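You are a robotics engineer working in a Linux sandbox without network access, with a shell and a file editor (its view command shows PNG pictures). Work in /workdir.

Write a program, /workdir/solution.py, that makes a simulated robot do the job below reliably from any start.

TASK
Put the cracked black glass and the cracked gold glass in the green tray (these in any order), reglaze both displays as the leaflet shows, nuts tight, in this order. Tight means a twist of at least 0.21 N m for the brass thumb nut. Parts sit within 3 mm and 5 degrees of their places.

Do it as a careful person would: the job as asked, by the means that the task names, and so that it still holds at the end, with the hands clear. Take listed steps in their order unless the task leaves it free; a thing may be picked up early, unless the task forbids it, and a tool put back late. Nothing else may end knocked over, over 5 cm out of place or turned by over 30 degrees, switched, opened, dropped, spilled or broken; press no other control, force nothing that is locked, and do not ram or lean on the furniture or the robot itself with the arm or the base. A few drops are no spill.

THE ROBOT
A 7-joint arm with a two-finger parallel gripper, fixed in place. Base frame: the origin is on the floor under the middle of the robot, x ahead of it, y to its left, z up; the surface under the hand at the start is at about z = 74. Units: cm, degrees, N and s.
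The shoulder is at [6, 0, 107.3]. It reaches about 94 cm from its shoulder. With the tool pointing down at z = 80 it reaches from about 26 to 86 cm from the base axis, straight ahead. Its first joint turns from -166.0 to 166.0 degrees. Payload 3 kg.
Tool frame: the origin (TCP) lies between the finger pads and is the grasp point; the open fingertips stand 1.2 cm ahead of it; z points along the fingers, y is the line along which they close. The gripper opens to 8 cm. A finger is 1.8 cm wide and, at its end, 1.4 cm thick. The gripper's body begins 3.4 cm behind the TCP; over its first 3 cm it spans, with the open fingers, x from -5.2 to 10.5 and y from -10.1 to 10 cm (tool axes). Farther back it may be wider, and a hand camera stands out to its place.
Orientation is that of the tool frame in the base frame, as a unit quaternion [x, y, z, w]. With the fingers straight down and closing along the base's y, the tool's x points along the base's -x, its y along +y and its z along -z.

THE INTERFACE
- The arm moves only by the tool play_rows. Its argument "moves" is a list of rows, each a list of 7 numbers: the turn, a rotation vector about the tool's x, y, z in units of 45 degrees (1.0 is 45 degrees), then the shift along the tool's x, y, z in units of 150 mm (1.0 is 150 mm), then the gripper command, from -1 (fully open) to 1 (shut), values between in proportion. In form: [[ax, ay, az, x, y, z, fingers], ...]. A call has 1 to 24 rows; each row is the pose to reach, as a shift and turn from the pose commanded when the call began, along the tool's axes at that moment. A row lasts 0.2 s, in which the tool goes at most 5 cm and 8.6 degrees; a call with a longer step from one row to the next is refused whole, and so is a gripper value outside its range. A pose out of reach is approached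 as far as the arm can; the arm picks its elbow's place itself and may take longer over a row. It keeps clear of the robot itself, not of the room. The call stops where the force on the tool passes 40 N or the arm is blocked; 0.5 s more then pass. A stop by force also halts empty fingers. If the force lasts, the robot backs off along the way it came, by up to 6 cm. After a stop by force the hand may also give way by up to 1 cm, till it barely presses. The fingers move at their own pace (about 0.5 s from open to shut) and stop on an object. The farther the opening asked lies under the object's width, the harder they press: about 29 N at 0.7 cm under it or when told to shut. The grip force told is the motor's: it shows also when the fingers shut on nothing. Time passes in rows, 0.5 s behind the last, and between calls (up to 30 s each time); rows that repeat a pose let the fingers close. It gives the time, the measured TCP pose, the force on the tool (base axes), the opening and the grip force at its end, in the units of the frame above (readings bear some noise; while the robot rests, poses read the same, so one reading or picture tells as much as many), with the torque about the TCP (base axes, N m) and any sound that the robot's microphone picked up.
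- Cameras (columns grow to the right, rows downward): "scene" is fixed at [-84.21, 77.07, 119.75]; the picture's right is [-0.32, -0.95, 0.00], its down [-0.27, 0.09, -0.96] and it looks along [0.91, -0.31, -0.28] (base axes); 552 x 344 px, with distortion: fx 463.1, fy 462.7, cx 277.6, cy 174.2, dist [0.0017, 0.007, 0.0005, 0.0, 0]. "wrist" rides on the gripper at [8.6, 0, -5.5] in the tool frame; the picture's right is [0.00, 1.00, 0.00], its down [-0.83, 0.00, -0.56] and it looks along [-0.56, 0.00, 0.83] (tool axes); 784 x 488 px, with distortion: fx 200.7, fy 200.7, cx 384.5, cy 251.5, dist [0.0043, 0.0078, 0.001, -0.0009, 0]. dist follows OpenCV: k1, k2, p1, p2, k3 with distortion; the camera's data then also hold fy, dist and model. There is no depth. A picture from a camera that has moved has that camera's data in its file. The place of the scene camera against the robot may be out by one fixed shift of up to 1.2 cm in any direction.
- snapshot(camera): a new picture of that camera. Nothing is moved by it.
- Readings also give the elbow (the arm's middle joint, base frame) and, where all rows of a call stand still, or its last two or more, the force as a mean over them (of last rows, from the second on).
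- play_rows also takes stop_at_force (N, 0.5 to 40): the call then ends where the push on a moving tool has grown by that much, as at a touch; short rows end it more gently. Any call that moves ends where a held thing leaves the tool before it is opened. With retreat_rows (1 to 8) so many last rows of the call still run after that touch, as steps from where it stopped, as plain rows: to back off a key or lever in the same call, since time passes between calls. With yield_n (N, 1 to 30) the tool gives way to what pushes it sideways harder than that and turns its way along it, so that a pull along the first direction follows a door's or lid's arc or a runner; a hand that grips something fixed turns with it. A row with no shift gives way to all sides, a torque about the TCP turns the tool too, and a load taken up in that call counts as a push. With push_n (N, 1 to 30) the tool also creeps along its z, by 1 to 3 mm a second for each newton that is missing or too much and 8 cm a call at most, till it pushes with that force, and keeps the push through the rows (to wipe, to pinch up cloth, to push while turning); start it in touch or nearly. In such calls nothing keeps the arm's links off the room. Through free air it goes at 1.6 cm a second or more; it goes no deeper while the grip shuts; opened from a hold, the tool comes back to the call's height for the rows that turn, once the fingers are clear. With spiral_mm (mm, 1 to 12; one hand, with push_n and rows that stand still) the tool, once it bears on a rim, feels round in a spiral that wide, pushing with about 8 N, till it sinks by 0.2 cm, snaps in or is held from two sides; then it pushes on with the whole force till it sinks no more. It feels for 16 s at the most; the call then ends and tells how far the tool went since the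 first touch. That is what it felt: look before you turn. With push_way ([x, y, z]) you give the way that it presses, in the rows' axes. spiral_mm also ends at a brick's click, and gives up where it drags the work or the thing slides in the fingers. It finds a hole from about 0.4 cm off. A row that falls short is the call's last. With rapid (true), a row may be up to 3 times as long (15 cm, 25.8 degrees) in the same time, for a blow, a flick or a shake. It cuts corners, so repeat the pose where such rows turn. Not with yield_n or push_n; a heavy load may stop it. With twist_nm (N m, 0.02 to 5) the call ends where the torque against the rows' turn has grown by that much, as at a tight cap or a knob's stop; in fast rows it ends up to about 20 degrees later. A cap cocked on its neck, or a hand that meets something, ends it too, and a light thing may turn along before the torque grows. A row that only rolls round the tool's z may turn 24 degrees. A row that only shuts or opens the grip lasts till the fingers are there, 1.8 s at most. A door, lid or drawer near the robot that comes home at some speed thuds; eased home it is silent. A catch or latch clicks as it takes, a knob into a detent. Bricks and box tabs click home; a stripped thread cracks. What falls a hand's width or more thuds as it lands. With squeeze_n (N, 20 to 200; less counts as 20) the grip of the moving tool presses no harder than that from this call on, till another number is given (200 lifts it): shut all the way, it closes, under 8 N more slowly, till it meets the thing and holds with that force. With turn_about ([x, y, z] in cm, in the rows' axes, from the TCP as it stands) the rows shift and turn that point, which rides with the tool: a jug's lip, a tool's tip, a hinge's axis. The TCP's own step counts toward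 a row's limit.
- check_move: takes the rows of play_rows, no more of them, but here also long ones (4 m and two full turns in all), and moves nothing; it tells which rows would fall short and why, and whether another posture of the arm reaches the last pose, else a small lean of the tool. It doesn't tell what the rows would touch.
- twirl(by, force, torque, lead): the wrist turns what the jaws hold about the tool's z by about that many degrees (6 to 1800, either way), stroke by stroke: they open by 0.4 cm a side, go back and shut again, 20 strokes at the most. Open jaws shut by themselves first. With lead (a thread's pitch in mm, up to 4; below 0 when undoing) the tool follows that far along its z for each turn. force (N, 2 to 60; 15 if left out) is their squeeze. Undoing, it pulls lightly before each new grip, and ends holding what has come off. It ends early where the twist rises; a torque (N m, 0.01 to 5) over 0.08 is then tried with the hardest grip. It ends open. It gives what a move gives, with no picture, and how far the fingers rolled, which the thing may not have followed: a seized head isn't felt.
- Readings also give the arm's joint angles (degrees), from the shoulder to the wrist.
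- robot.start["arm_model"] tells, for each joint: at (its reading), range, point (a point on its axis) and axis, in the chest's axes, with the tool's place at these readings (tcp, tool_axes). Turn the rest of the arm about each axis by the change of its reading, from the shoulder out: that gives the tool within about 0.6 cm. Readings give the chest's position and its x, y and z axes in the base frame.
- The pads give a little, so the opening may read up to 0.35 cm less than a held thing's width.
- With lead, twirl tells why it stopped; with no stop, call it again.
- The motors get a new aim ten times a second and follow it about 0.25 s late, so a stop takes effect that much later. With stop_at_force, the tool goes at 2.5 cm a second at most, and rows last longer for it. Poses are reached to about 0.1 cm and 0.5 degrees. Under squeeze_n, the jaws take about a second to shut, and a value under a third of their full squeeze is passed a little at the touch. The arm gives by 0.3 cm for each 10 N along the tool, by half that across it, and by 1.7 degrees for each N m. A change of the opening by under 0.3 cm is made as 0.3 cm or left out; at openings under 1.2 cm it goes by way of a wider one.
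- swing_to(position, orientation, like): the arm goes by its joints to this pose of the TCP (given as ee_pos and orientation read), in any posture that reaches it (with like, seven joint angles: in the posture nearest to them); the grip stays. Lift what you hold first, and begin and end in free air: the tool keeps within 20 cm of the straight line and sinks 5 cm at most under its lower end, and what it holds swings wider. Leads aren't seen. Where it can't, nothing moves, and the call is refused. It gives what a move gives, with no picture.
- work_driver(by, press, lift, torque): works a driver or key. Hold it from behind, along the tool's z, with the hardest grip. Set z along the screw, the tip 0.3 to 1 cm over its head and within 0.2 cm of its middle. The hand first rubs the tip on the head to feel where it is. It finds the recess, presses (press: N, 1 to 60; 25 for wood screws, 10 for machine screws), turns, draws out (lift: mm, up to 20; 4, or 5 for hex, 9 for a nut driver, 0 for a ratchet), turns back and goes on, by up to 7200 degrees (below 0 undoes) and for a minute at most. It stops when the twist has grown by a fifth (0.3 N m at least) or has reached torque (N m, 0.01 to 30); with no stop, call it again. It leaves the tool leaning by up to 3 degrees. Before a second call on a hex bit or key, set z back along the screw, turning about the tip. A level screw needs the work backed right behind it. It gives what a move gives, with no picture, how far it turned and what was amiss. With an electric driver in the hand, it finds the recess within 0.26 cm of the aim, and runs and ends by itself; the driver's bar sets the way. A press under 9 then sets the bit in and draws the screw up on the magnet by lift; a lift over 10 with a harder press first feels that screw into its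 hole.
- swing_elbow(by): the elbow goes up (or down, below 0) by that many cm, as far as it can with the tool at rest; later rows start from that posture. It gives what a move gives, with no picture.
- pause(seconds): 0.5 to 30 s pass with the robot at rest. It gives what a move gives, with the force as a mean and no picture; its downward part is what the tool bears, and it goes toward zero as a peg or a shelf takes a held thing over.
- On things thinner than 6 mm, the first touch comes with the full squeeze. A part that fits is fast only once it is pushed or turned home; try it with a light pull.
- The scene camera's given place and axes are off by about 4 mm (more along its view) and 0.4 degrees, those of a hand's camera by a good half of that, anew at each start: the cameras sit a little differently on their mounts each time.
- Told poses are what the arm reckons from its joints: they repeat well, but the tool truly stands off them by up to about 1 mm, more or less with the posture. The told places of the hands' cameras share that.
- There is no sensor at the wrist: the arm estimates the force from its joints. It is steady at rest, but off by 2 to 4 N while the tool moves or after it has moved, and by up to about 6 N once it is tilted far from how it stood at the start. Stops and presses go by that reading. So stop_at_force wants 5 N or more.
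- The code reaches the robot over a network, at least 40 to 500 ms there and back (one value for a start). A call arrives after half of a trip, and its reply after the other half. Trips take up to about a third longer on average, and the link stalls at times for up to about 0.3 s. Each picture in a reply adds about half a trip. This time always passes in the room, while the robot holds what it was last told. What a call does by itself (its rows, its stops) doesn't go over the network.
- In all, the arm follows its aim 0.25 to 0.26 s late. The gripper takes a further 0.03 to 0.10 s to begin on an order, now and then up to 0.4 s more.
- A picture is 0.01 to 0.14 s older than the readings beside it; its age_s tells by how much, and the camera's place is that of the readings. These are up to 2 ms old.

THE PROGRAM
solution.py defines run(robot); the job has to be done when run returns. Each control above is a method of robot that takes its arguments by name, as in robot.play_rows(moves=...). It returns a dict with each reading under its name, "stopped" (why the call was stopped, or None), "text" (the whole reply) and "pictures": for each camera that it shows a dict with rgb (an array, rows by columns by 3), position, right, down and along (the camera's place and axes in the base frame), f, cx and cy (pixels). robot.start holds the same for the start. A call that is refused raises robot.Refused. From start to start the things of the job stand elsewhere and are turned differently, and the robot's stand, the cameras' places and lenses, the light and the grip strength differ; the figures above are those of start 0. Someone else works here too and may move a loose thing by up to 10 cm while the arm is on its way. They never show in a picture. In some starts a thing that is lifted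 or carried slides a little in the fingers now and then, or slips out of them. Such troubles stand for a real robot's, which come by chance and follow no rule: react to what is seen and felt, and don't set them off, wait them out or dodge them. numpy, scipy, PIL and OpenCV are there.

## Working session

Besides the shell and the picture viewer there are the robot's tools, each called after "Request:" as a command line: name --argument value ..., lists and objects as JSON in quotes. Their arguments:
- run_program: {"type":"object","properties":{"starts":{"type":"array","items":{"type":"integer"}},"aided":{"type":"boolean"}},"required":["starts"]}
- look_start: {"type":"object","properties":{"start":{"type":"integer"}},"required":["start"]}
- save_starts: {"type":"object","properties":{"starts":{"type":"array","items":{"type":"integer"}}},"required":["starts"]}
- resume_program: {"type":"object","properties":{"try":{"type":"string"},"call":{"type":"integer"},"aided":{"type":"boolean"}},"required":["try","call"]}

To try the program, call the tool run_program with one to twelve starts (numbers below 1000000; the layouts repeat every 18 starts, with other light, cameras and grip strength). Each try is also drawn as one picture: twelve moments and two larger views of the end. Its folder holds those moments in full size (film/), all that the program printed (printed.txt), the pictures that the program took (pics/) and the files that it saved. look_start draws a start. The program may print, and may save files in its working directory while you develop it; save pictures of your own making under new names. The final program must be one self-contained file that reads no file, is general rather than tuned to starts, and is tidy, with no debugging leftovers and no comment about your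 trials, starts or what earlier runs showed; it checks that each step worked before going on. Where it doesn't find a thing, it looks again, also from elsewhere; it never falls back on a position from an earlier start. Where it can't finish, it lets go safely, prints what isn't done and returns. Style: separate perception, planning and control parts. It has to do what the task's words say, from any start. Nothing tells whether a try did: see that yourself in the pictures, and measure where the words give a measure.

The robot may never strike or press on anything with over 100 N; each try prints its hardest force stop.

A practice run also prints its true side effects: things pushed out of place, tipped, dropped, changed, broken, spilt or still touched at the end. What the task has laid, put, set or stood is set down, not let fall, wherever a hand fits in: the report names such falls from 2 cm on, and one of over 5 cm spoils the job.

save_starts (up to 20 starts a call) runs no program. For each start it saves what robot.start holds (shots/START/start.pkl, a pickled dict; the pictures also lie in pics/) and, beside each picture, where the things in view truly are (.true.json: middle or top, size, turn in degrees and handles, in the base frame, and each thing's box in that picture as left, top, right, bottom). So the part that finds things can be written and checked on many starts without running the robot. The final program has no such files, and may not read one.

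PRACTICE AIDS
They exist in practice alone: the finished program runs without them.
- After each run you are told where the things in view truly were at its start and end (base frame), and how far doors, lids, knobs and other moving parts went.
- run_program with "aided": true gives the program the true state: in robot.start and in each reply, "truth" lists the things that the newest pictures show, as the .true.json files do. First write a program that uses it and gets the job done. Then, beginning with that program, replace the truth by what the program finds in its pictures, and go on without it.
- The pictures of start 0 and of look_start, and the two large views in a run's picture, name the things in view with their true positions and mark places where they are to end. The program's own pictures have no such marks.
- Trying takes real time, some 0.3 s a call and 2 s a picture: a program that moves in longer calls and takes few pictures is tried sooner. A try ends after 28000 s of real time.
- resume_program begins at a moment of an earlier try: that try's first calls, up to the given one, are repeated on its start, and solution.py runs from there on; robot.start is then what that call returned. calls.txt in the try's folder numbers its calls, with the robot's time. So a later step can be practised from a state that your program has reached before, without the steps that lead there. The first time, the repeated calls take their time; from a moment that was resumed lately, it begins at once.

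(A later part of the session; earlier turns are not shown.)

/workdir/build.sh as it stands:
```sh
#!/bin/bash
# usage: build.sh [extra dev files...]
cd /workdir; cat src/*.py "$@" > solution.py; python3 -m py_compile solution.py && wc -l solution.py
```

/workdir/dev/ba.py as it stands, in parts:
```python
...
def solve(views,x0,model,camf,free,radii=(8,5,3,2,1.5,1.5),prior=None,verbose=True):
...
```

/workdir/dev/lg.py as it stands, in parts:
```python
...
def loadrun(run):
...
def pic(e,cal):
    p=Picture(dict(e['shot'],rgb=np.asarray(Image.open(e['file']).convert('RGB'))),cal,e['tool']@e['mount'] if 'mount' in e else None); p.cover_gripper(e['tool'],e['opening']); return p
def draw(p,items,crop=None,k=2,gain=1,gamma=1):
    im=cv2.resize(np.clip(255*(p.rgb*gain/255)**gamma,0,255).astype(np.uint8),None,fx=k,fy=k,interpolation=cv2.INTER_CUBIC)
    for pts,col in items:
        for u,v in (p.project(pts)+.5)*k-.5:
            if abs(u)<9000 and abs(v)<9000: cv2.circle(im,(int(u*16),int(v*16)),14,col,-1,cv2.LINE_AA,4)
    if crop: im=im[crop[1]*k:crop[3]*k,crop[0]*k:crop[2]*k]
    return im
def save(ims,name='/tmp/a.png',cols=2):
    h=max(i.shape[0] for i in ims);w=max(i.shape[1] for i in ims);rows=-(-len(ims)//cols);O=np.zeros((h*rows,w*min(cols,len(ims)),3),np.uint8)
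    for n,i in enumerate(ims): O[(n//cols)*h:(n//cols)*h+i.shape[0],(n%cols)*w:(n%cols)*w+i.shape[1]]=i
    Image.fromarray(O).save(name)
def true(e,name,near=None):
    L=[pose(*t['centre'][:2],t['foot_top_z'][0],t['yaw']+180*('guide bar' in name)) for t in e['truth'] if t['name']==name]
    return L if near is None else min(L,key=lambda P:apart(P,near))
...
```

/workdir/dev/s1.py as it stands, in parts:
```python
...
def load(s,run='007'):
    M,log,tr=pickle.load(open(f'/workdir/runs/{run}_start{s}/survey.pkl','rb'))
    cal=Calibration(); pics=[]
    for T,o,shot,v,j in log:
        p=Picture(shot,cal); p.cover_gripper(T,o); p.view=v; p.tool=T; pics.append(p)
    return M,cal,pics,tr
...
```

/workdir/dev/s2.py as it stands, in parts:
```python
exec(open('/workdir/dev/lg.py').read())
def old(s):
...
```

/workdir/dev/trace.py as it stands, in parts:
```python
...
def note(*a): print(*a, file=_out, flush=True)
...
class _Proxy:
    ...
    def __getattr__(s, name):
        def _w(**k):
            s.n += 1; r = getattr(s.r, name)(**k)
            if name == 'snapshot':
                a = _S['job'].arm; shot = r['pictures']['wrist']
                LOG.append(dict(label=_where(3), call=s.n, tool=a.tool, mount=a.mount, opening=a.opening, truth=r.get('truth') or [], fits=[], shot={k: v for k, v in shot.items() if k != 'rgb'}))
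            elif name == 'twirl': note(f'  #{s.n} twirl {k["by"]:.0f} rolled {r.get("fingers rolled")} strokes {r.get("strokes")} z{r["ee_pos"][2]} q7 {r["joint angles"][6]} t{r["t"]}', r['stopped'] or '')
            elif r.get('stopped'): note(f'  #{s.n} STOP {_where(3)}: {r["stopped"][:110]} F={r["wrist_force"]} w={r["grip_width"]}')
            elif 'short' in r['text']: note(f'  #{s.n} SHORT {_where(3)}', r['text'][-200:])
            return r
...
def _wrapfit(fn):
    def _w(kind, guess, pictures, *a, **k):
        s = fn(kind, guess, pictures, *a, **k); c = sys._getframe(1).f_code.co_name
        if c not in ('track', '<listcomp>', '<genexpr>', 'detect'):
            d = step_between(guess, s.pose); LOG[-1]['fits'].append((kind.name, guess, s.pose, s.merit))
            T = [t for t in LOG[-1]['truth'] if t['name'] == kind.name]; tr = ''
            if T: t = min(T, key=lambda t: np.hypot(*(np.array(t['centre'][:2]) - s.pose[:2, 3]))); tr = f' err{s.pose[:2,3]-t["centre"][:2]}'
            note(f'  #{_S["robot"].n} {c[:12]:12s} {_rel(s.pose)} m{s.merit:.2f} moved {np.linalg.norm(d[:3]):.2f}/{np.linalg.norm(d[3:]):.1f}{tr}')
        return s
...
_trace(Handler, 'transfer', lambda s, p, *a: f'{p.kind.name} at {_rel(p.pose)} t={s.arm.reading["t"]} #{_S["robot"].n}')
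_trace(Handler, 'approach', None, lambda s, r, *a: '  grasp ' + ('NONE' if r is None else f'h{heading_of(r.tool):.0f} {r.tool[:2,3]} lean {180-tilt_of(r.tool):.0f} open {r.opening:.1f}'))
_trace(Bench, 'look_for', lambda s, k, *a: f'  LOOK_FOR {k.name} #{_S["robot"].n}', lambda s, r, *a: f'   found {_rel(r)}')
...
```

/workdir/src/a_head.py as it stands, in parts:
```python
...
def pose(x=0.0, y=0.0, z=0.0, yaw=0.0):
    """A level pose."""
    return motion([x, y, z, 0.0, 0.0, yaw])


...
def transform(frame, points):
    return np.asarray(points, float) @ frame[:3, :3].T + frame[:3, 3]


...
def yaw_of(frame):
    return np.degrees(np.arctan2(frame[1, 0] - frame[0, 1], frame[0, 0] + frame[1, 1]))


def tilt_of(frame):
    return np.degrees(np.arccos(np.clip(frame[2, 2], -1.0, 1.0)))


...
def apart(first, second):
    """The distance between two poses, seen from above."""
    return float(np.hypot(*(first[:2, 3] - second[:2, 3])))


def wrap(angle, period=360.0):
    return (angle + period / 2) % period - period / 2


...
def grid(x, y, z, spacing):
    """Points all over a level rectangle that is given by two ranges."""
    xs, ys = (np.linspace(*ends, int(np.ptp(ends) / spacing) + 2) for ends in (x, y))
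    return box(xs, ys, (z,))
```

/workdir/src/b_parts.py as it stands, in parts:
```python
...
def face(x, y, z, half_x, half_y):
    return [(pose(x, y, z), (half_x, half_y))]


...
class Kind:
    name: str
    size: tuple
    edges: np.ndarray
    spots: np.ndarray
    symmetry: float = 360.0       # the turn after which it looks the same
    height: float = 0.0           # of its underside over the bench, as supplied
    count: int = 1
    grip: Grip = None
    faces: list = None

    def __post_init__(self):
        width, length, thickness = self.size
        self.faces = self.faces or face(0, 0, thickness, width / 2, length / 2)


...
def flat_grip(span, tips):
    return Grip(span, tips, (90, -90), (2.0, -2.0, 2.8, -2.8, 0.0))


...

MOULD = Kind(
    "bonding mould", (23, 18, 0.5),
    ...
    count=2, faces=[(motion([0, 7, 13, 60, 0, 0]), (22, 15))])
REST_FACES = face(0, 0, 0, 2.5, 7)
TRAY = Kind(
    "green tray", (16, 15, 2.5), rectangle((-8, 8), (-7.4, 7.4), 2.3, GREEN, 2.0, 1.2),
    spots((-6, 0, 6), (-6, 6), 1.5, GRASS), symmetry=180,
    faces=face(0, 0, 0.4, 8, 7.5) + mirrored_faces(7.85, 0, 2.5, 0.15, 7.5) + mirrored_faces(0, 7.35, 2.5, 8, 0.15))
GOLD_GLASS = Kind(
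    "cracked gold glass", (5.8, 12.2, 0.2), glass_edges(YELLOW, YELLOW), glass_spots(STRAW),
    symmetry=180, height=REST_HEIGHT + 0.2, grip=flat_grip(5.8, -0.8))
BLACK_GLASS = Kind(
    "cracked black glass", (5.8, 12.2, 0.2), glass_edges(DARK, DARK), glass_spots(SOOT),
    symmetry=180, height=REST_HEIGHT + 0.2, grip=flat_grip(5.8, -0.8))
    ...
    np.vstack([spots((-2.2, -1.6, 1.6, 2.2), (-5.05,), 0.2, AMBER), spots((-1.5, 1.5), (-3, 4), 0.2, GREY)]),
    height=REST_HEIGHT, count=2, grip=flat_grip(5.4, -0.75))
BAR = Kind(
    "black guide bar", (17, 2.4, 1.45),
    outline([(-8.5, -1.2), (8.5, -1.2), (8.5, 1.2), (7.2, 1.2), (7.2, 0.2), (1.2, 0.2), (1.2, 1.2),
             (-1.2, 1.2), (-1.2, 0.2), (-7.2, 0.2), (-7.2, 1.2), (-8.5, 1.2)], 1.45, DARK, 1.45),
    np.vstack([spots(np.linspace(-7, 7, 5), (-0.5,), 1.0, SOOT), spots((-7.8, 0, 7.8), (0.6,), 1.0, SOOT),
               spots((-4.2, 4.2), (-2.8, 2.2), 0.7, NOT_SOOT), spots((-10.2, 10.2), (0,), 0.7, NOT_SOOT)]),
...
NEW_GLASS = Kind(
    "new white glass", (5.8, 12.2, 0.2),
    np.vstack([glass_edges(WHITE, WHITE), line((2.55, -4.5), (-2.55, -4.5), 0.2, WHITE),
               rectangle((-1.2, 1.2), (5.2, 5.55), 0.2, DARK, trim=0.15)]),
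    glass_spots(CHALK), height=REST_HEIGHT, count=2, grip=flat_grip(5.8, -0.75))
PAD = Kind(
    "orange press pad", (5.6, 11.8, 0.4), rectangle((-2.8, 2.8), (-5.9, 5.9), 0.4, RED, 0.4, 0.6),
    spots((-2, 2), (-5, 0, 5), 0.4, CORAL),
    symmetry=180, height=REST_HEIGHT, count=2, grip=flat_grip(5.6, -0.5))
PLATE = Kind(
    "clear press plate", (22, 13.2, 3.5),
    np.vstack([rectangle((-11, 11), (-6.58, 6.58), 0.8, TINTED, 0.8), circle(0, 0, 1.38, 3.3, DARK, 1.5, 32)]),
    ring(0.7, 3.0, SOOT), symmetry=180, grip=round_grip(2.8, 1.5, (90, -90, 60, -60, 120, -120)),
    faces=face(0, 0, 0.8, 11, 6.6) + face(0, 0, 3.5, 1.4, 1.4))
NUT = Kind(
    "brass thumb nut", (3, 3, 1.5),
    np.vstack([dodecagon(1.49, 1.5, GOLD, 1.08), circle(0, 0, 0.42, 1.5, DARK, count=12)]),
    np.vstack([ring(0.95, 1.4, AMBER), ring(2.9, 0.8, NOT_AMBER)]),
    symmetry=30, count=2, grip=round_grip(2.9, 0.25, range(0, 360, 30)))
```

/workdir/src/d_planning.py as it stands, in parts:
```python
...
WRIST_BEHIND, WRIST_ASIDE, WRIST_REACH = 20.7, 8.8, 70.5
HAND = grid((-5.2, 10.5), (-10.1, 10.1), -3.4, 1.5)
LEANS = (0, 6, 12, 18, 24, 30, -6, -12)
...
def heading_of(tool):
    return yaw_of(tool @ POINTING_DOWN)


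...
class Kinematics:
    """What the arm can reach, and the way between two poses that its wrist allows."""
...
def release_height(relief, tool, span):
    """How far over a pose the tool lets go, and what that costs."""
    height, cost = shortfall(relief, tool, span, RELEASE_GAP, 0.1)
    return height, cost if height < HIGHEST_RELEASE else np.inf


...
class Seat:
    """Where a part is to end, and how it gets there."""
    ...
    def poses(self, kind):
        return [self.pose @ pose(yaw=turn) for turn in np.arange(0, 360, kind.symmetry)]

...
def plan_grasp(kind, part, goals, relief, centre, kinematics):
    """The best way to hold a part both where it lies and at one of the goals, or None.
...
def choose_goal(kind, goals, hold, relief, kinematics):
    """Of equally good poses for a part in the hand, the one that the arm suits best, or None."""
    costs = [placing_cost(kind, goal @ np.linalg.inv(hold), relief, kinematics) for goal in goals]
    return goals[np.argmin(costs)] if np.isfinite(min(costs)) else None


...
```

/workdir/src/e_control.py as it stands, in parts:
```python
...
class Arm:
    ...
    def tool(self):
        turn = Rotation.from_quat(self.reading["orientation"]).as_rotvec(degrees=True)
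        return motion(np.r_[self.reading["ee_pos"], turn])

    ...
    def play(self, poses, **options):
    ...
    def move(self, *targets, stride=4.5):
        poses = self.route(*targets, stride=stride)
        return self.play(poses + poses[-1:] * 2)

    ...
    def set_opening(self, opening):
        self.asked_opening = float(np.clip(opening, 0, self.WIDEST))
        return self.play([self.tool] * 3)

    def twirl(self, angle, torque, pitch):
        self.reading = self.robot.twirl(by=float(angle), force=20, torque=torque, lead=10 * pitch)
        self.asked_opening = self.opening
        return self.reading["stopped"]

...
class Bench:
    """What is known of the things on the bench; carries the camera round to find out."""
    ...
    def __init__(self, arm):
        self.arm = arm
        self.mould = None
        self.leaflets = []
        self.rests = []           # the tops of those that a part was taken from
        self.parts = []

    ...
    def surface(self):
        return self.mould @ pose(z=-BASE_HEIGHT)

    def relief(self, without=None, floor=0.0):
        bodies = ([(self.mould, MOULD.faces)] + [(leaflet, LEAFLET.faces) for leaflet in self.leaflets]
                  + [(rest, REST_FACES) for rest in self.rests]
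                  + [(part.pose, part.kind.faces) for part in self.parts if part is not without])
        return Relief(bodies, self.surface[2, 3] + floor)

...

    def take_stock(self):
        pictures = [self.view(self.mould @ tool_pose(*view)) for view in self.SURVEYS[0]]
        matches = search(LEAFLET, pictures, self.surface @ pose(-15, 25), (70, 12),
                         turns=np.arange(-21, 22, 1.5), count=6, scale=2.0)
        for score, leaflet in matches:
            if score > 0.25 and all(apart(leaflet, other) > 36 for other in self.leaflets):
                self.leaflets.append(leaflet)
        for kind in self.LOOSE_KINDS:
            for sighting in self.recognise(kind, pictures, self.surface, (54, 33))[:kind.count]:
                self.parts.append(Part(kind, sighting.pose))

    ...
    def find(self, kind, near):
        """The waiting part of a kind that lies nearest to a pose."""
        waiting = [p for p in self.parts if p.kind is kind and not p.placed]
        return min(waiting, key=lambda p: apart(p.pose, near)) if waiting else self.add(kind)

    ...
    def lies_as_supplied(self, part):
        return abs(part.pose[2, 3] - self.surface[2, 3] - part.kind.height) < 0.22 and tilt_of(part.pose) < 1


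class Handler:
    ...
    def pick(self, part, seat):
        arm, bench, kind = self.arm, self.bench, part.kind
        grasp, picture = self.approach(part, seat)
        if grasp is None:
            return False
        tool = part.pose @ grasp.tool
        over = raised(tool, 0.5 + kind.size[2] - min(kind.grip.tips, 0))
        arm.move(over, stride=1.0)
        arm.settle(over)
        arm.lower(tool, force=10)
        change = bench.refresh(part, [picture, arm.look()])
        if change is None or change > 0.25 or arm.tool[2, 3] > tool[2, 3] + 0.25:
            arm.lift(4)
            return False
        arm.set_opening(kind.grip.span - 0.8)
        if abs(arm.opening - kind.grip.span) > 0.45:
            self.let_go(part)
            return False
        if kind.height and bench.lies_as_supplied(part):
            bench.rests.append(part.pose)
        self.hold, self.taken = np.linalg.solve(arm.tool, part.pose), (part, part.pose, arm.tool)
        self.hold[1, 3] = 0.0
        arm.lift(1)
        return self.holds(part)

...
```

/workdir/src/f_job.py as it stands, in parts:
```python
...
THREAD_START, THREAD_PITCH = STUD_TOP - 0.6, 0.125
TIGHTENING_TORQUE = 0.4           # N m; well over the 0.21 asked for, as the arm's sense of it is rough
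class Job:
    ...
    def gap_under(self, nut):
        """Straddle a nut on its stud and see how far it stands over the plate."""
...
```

```bash
cd /workdir && python3 - <<'EOF'
def sub(path, old, new, count=1):
    s=open(path).read(); assert old in s, (path, old[:60]); open(path,'w').write(s.replace(old,new,count))
B='src/b_parts.py'; E='src/e_control.py'
sub(B,'''
REST_FACES = face(0, 0, 0, 2.5, 7)''','')
sub(B,'''    faces: list = None
''','''    faces: list = None
    support: list = ()            # the faces of what it is supplied on
''')
s=open(B).read()
s=s.replace('grip=flat_grip(5.8, -0.8))','grip=flat_grip(5.8, -0.8), support=DISPLAY_BENEATH)')
for g in ('flat_grip(5.4, -0.75)','flat_grip(5.8, -0.75)','flat_grip(5.6, -0.5)'): s=s.replace(f'grip={g})',f'grip={g}, support=PEDESTAL)')
s=s.replace('''MOULD = Kind(''','''PEDESTAL, DISPLAY_BENEATH = face(0, 0, 0, 1.5, 5), face(0, 0, 0, 2.5, 7)

MOULD = Kind(''')
open(B,'w').write(s)
sub(E,'''        self.rests = []           # the tops of those that a part was taken from
''','''        self.supports = []        # the pose and the faces of each that a part was taken from
''')
sub(E,'''                  + [(rest, REST_FACES) for rest in self.rests]
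                  + [(part.pose, part.kind.faces) for part in self.parts if part is not without])''','''                  + [(part.pose, part.kind.faces) for part in self.parts if part is not without] + self.supports)''')
sub(E,'''        if kind.height and bench.lies_as_supplied(part):
            bench.rests.append(part.pose)''','''        if bench.lies_as_supplied(part):
            bench.supports.append((part.pose, kind.support))''')
sub(E,'''        return abs(part.pose[2, 3] - self.surface[2, 3] - part.kind.height) < 0.22 and tilt_of(part.pose) < 1
''','''        return (abs(part.pose[2, 3] - self.surface[2, 3] - part.kind.height) < 0.22
                and tilt_of(part.pose) < 1 and apart(part.pose, self.mould) > 10)
''')
T='dev/trace.py'
sub(T,'''('NONE' if r is None else f'h{heading_of(r.tool):.0f} {r.tool[:2,3]} lean {180-tilt_of(r.tool):.0f} open {r.opening:.1f}'))''',
 '''('NONE' if r[0] is None else f'h{heading_of(r[0].tool):.0f} {transform(r[0].tool,(0,0,1.2))} lean {180-tilt_of(r[0].tool):.0f} open {r[0].opening:.1f}'))''')
sub(T,'''            note(f'  #{_S["robot"].n} {c[:12]:12s}''','''            if c == 'measure_hold': tr += f' hold{np.linalg.solve(_S["job"].arm.tool, s.pose)[:3,3]}'
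            note(f'  #{_S["robot"].n} {c[:12]:12s}''')
sub(T,"'<genexpr>', 'detect'):","'<genexpr>', 'detect', 'accounts_for'):")
sub(T,'''            elif r.get('stopped'):''','''            elif 'spiral_mm' in k: note(f'  #{s.n} SPIRAL z{r["ee_pos"][2]} t{r["t"]}', r['stopped'], [l for l in r['text'].split('\\n') if 'spiral' in l or 'touch' in l])
            elif r.get('stopped'):''')
sub(T,'''{r["stopped"][:110]}''','''{r["stopped"][8:70]}''')
EOF
cat > dev/tight1.py <<'EOF'

def _tighten(self):
    arm = self.arm
    for nut in self.nuts:
        for _ in range(5):
            way = self.gap_under(nut) + 0.0
            if way < 0.04 or arm.twirl(min(360 * way / THREAD_PITCH, 900), TIGHTENING_TORQUE, THREAD_PITCH):
                break
    note('RUNDOWN DONE', _S['robot'].n)
    for nut in self.nuts[::-1]:
        self.gap_under(nut); arm.twirl(360, 0.3, THREAD_PITCH); note(arm.reading['text'][:700].replace('\n', ' | '))
    for nut in self.nuts:
        for rep in range(2):
            self.gap_under(nut); home = arm.tool
            tq = lambda: -arm.reading['ft_torque'][2]
            arm.set_opening(0); arm.play([arm.tool] * 4); out = [f'{tq():.2f}/{arm.opening}/{arm.reading["gripper_force"]}']
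            for k in range(6):
                t = arm.tool; arm.play([t @ pose(yaw=a) for a in (2, 4, 6, 8, 8, 8, 8, 8)]); out.append(f'{tq():.2f}/{arm.opening}')
            arm.set_opening(4.0); arm.play([arm.tool] * 4); out.append(f'open {tq():.2f}')
            note('  ROLL', *out); arm.move(home)
        self.gap_under(nut)
Job.tighten_nuts = _tighten
EOF
./build.sh dev/tight1.py dev/trace.py && cat > /tmp/p1.py <<'EOF'
exec(open('/workdir/dev/lg.py').read())
# offline check of stock taking and planning
for r in ('016_start1','016_start0','016_start3'):
    M,cal,E=loadrun(r); S=[e for e in E if 'take_stock' in e['label']]; pics=[pic(e,cal) for e in S]
    class A: pass
    arm=A(); arm.kinematics=Kinematics.__new__(Kinematics); arm.kinematics.shoulder=np.array([6,0,107.3])
    b=Bench(arm); b.mould=M; it=iter(pics); b.view=lambda t: next(it); b.take_stock()
    print(r,[p.kind.name.split()[-2] for p in b.parts])
    tray=b.find(TRAY,M)
    for p in b.parts:
        k=p.kind
        if k is TRAY: continue
        seat={GOLD_GLASS:Seat(pose(1.5,0,.6),.5,host=tray),BLACK_GLASS:Seat(pose(-1.5,0,.6),.5,host=tray),NEW_GLASS:Seat(M@pose(4.2,0,.78),1),PAD:Seat(M@pose(4.2,0,.98),1),BAR:Seat(M@pose(0,-6.4,0),1),PLATE:Seat(M@pose(z=1.45),1),NUT:Seat(M@pose(9.8,0,3.05),1)}[k]
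        t=time.time(); g=plan_grasp(k,p.pose,seat.poses(k),b.relief(p),M[:3,3],arm.kinematics)
        goal=choose_goal(k,seat.poses(k),np.linalg.inv(g.tool),b.relief(p),arm.kinematics)
        print('  ',k.name,f'h{heading_of(g.tool):.0f} {transform(g.tool,(0,0,1.2))} lean {180-tilt_of(g.tool):.0f} open {g.opening:.1f} drop',np.array(release_height(b.relief(p),goal@g.tool,k.grip.span)),f'{time.time()-t:.2f}s')
EOF
python3 /tmp/p1.py
```

```text
1416 solution.py
016_start1 ['green', 'white', 'white', 'press', 'press', 'gold', 'guide', 'guide', 'thumb', 'thumb', 'press', 'black']
   new white glass h90 [-0.    2.   -0.75] lean 0 open 7.2 drop [0.07 0.7 ] 0.01s
   new white glass h90 [ 0.    2.   -0.75] lean 0 open 7.2 drop [0.07 0.7 ] 0.01s
   orange press pad h-90 [-0.  -2.  -0.5] lean 0 open 7.0 drop [0. 0.] 0.01s
   orange press pad h-90 [-0.  -2.  -0.5] lean 18 open 7.0 drop [0. 0.] 0.01s
   cracked gold glass h90 [ 0.   2.  -0.8] lean 0 open 7.2 drop [0.7 7.8] 0.03s
   black guide bar h180 [0.  0.  0.4] lean 0 open 3.8 drop [0.  3.2] 0.00s
   black guide bar h180 [ 0.   -0.    1.01] lean 6 open 3.8 drop [0. 0.] 0.01s
   brass thumb nut h-30 [0.   0.   0.25] lean 0 open 4.3 drop [0. 0.] 0.02s
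   brass thumb nut h-30 [-0.    0.    0.25] lean 0 open 4.3 drop [0. 0.] 0.03s
   clear press plate h90 [-0.   0.   1.5] lean 0 open 4.2 drop [0. 0.] 0.01s
   cracked black glass h90 [ 0.   2.  -0.8] lean 0 open 7.2 drop [0.7 7.8] 0.03s
016_start0 ['green', 'white', 'white', 'press', 'press', 'gold', 'guide', 'guide', 'thumb', 'thumb', 'press', 'black']
   new white glass h90 [ 0.    2.   -0.75] lean 0 open 7.2 drop [0.07 0.7 ] 0.01s
   new white glass h90 [ 0.    2.   -0.75] lean 0 open 7.2 drop [0.07 0.7 ] 0.01s
   orange press pad h-90 [ 0.  -2.  -0.5] lean 0 open 7.0 drop [0. 0.] 0.01s
   orange press pad h90 [-0.   2.  -0.5] lean 0 open 7.0 drop [0. 0.] 0.01s
   cracked gold glass h90 [ 0.  -0.  -0.8] lean 0 open 7.2 drop [0.7 7.8] 0.04s
   black guide bar h-0 [-0.  -0.   0.4] lean 0 open 3.8 drop [0.  3.2] 0.00s
   black guide bar h180 [-0.   0.   0.4] lean 0 open 3.8 drop [0.  3.2] 0.00s
   brass thumb nut h-0 [ 0.   -0.    0.25] lean 0 open 4.3 drop [0. 0.] 0.01s
   brass thumb nut h-30 [-0.    0.    0.25] lean 0 open 4.3 drop [0. 0.] 0.02s
   clear press plate h90 [ 0.  -0.   1.5] lean 0 open 4.2 drop [0. 0.] 0.01s
   cracked black glass h90 [ 0.  -0.  -0.8] lean 0 open 7.2 drop [0.7 7.8] 0.04s
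016_start3 ['green', 'white', 'white', 'press', 'press', 'gold', 'guide', 'guide', 'thumb', 'thumb', 'press', 'black']
   new white glass h90 [ 0.    2.   -0.75] lean 0 open 7.2 drop [0.07 0.7 ] 0.01s
   new white glass h90 [ 0.    2.   -0.75] lean 0 open 7.2 drop [0.07 0.7 ] 0.01s
   orange press pad h90 [-0.   2.  -0.5] lean 0 open 7.0 drop [0. 0.] 0.01s
   orange press pad h90 [ 0.   2.  -0.5] lean 0 open 7.0 drop [0. 0.] 0.01s
   cracked gold glass h-90 [ 0.   0.  -0.8] lean 0 open 7.2 drop [0.7 7.8] 0.03s
   black guide bar h-0 [-0.   0.   0.4] lean 0 open 3.8 drop [0.  3.2] 0.00s
   black guide bar h180 [ 0.  -0.   0.4] lean 0 open 3.8 drop [0.  3.2] 0.00s
   brass thumb nut h-60 [-0.   -0.    0.25] lean 0 open 4.3 drop [0. 0.] 0.02s
   brass thumb nut h-30 [-0.   -0.    0.25] lean 0 open 4.3 drop [0. 0.] 0.02s
   clear press plate h90 [-0.   0.   1.5] lean 0 open 4.2 drop [0. 0.] 0.01s
   cracked black glass h-90 [ 0.  -0.  -0.8] lean 0 open 7.2 drop [0.7 7.8] 0.03s
```

```bash
cd /workdir && ls runs/016_start1/film | head -20 && python3 -c "
from PIL import Image
import glob
fs=sorted(glob.glob('runs/016_start1/film/*.png'))
print([Image.open(f).size for f in fs][:3])
ims=[Image.open(f).convert('RGB') for f in fs[3:9]]
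w,h=ims[0].size
O=Image.new('RGB',(w*3,h*2))
for i,m in enumerate(ims): O.paste(m,((i%3)*w,(i//3)*h))
O.save('/tmp/a.png')"
```

```text
00_0s.png
01_59s.png
02_110s.png
03_181s.png
04_284s.png
05_435s.png
06_667s.png
07_823s.png
08_1015s.png
09_1304s.png
10_1662s.png
11_2012s.png
[(640, 400), (640, 400), (640, 400)]
```

View /tmp/a.png

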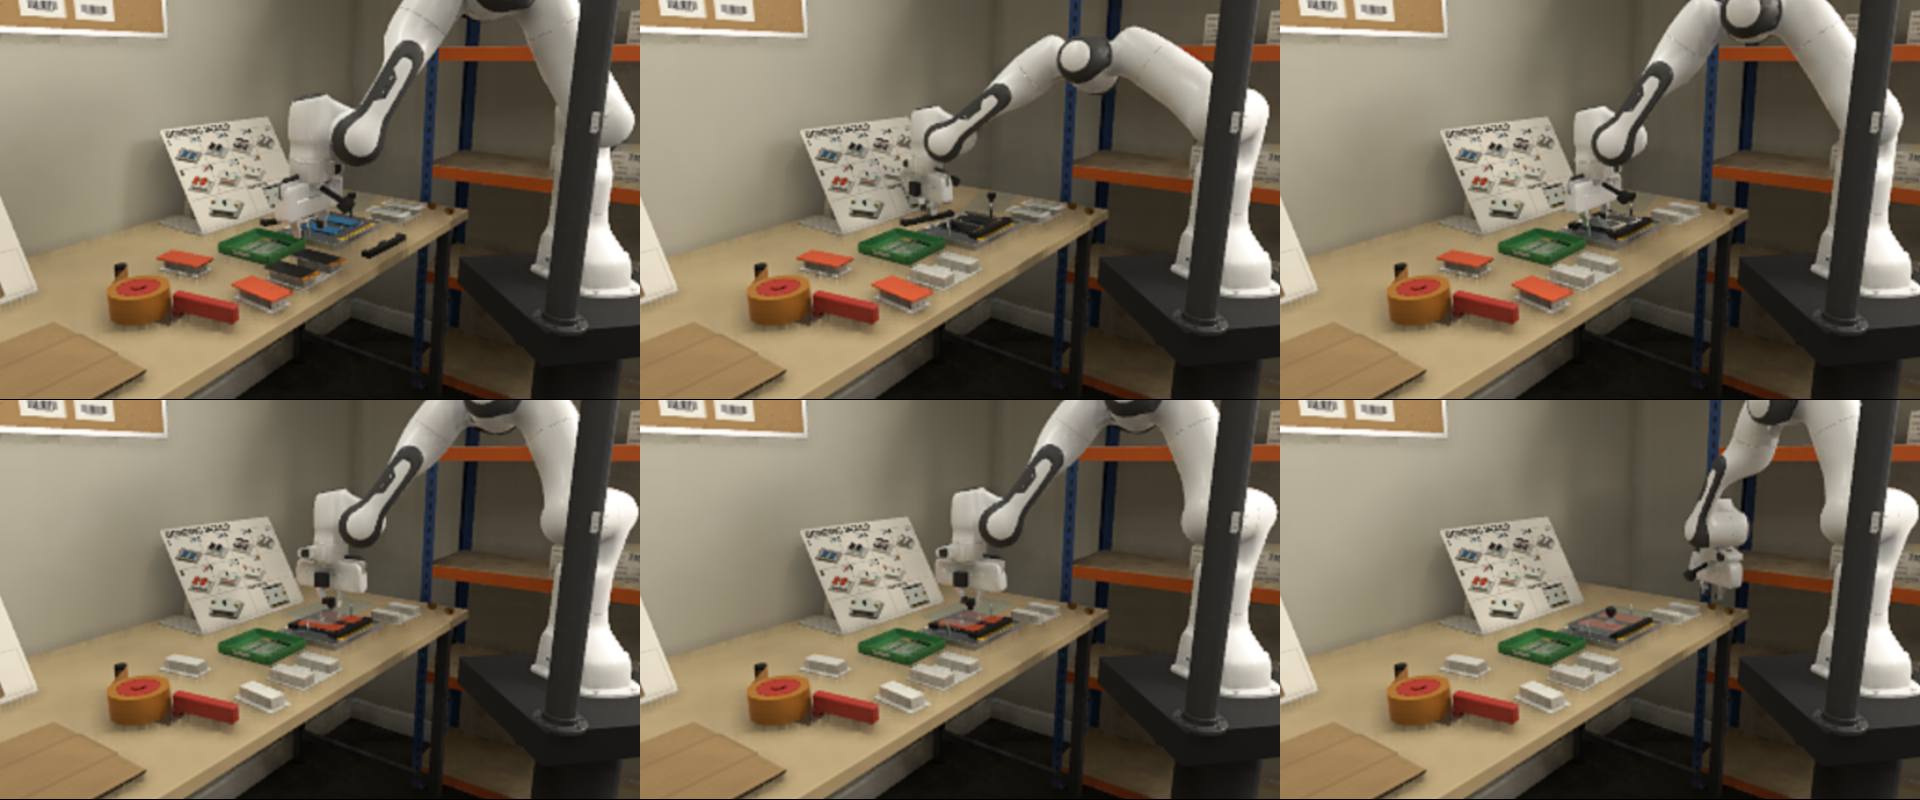

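```bash
cd /workdir && python3 - <<'EOF'
def sub(path, old, new, count=1):
    s=open(path).read(); assert old in s, (path, old[:60]); open(path,'w').write(s.replace(old,new,count))
sub('src/d_planning.py','HAND = grid((-5.2, 10.5), (-10.1, 10.1), -3.4, 1.5)','HAND = np.vstack([grid((-3.3, 3.3), (-10.1, 10.1), -3.4, 1.5), grid((-5.2, 10.5), (-3, 3), -3.4, 1.5)])')
EOF
python3 /tmp/p1.py | grep -E "bar|016"; ./build.sh dev/tight1.py dev/trace.py; python3 - <<'EOF'
exec(open('/workdir/dev/lg.py').read())
for s in range(18):
    T={}
    for f in glob.glob(f'/workdir/shots/{s}/**/*.true.json',recursive=True):
        d=json.load(open(f)); d=d if isinstance(d,list) else d.get('things',d)
        for t in d: T[(t['name'],tuple(t['centre']))]=t
    if s==0: print({k[0] for k in T})
    m=[t for t in T.values() if t['name']=='bonding mould']
    if not m: print(s,'no mould'); continue
    M=pose(*m[0]['centre'],m[0]['yaw'])
    print(s,m[0]['centre'][:2],m[0]['yaw'],' '.join(f"{t['name'].split()[-1]}{np.linalg.solve(M,np.r_[t['centre'],1])[:2].round().astype(int)}" for t in sorted(T.values(),key=lambda t:t['name']) if any(k in t['name'] for k in ('bar','leaf','nut','plate','tape')) and 'bare' not in t['name']))
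EOF
```

```text
016_start1 ['green', 'white', 'white', 'press', 'press', 'gold', 'guide', 'guide', 'thumb', 'thumb', 'press', 'black']
   black guide bar h180 [0.  0.  0.4] lean 0 open 3.8 drop [0.  3.2] 0.00s
   black guide bar h180 [ 0.   -0.    0.86] lean 0 open 3.8 drop [0. 0.] 0.00s
016_start0 ['green', 'white', 'white', 'press', 'press', 'gold', 'guide', 'guide', 'thumb', 'thumb', 'press', 'black']
   black guide bar h-0 [-0.  -0.   0.4] lean 0 open 3.8 drop [0.  3.2] 0.00s
   black guide bar h180 [-0.   0.   0.4] lean 0 open 3.8 drop [0.  3.2] 0.00s
016_start3 ['green', 'white', 'white', 'press', 'press', 'gold', 'guide', 'guide', 'thumb', 'thumb', 'press', 'black']
   black guide bar h-0 [-0.   0.   0.4] lean 0 open 3.8 drop [0.  3.2] 0.00s
   black guide bar h180 [ 0.  -0.   0.4] lean 0 open 3.8 drop [0.  3.2] 0.00s
1416 solution.pyTraceback (most recent call last):
  File "<stdin>", line 6, in <module>
KeyError: 'centre'
```

```bash
cd /workdir && ls shots/0 shots/0/* && head -c 900 shots/0/pics/*scene.true.json; python3 - <<'EOF'
exec(open('/workdir/dev/lg.py').read())
M,cal,E=loadrun('016_start1')
print({t['name'] for e in E for t in e['truth']})
e=[e for e in E if e['call']==184][0]; p=pic(e,cal)
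L=M@pose(-1,25,-2,-1.5)
e2=[e for e in E if e['call']==178][0]; p2=pic(e2,cal)
pts=transform(L,np.array([(x,0.58*z-.5,z) for x in np.arange(-22,22.1,1) for z in (0,5)]))
save([draw(p,[(pts,(255,0,0))],None,1),draw(p2,[(pts,(255,0,0))],None,1)])
EOF
```

```text
shots/0/start.pkl

shots/0:
pics
start.pkl

shots/0/pics:
000_scene.json
000_scene.png
000_scene.true.json
000_wrist.json
000_wrist.png
000_wrist.true.json
{"time_s": 0.0, "things": [{"name": "cracked black glass", "centre": [14.1, 47.9, 76.8], "size": [5.8, 12.2, 0.2], "yaw": -59.0, "tilt": 0, "foot_top_z": [76.7, 76.9], "box": [236, 220, 288, 241]}, {"name": "scrap", "top": [30.2, 59.8, 74.4], "size": [15.4, 14.4], "yaw": 132.0}, {"name": "cracked gold glass", "centre": [18.8, 40.0, 76.8], "size": [5.8, 12.2, 0.2], "yaw": -59.0, "tilt": 0, "foot_top_z": [76.7, 76.9], "box": [261, 211, 312, 229]}, {"name": "bare display", "centre": [12.8, 47.1, 76.6], "size": [5.4, 11.2, 0.2], "yaw": -59.0, "tilt": 0, "foot_top_z": [76.5, 76.7], "box": [244, 223, 292, 242]}, {"name": "new white glass", "centre": [45.7, 15.6, 76.6], "size": [5.8, 12.2, 0.2], "yaw": -53.0, "tilt": 0, "foot_top_z": [76.5, 76.7], "box": [309, 177, 351, 187]}, {"name": "orange press pad", "centre": [6.9, 56.6, 76.7], "size": [5.6, 11.8, 0.4], "yaw": -20.0, "tilt": 0, "foot_top_{'cracked gold glass', 'press pad rest', 'new white glass', 'orange press pad', 'new glass rest', 'display rest', 'leaflet', 'cracked black glass', 'bonding mould', 'scrap', 'clear press plate', 'green tray', 'black guide bar', 'bare display', 'brass thumb nut'}
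```

View /tmp/a.png

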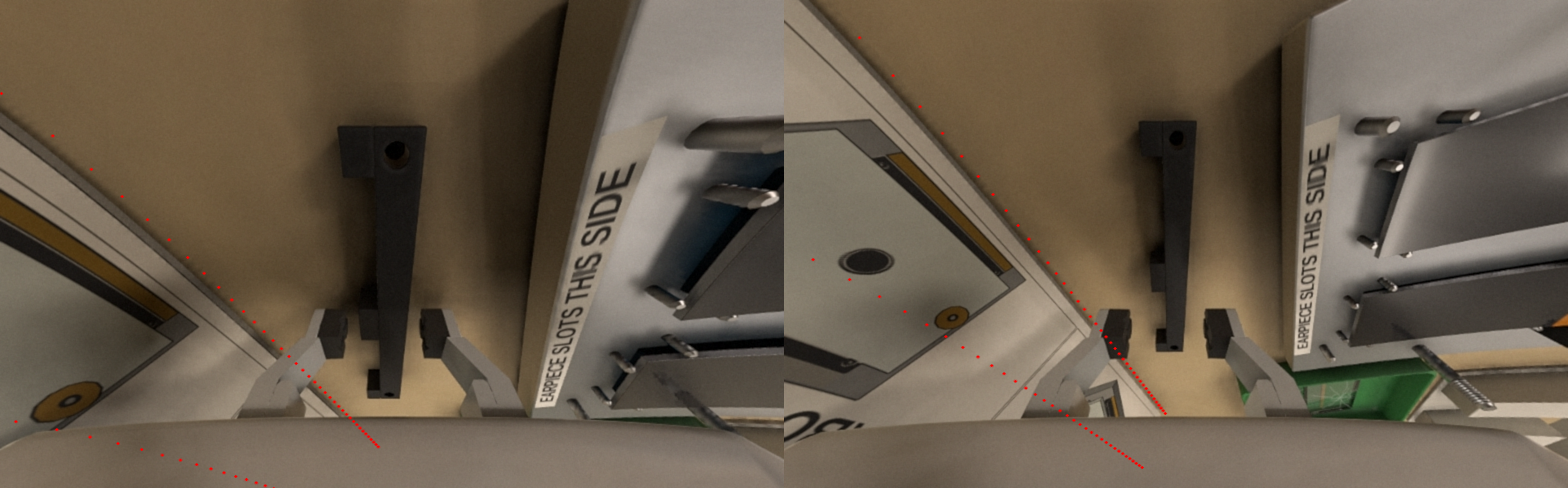

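```bash
cd /workdir && python3 - <<'EOF'
exec(open('/workdir/dev/lg.py').read())
for s in range(18):
    T={}
    for f in glob.glob(f'/workdir/shots/{s}/**/*.true.json',recursive=True):
        for t in json.load(open(f))['things']:
            if 'centre' in t: T[(t['name'],tuple(t['centre']))]=t
    m=[t for t in T.values() if t['name']=='bonding mould']
    if not m: print(s,'no mould'); continue
    M=pose(*m[0]['centre'],m[0]['yaw'])
    if M[:2,1]@M[:2,3]<0: M=M@pose(yaw=180)
    if s==1: print([t for t in T.values() if t['name']=='leaflet'])
    print(s,m[0]['centre'][:2],round(yaw_of(M)),' '.join(f"{t['name'].split()[-1]}{np.linalg.solve(M,np.r_[t['centre'],1])[:2].round().astype(int)}"+(f"{wrap(t['yaw']-yaw_of(M),180):.0f}" if 'bar' in t['name'] or 'leaf' in t['name'] else '') for t in sorted(T.values(),key=lambda t:t['name']) if any(k in t['name'] for k in ('bar','leaf','nut','plate','tape')) and 'bare' not in t['name']))
EOF
```

```text
0 no mould
1 no mould
2 no mould
3 no mould
4 [46.2, 47.8] -45 bar[-3 14]7 bar[ -4 -15]9 nut[ 22 -19] nut[ 40 -17] plate[30 12]
5 [46.2, 40.7] -45 bar[11 16]17 bar[  6 -16]8 nut[40 -9] nut[ 27 -19] plate[33 14]
6 no mould
7 [39.2, 33.7] -45 bar[-3 18]-10 bar[ -6 -15]18 nut[ 36 -14] nut[38 -5] plate[26 11]
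8 no mould
9 [51.5, 11.1] -90 bar[-1 16]-26 bar[ -1 -17]2 nut[ 39 -10] nut[ 25 -19] plate[29  8]
10 no mould
11 [46.2, 47.8] -45 bar[-1 17]-9 bar[  3 -16]2 nut[ 35 -17] nut[34 -6] plate[31 10]
12 [42.7, 44.3] -45 bar[-1 19]-16 bar[ -5 -15]4 nut[ 17 -12] nut[ 12 -21] plate[26 13]
13 [51.5, 6.1] -90 bar[ 3 14]-11 bar[  2 -18]5 nut[41 -7] nut[ 27 -18] plate[31 17]
14 [42.7, 37.2] -45 bar[-5 17]41 bar[ -4 -16]-5 nut[ 33 -15] nut[ 12 -19] plate[26 14]
15 no mould
16 [35.6, 44.3] -45 bar[ 1 18]-26 bar[  4 -13]5 nut[37 -7] nut[ 37 -13] plate[27  9]
17 [42.7, 44.3] -45 bar[ 3 17]-23 bar[  3 -14]1 nut[ 20 -20] nut[ 38 -10] plate[26 10]
```

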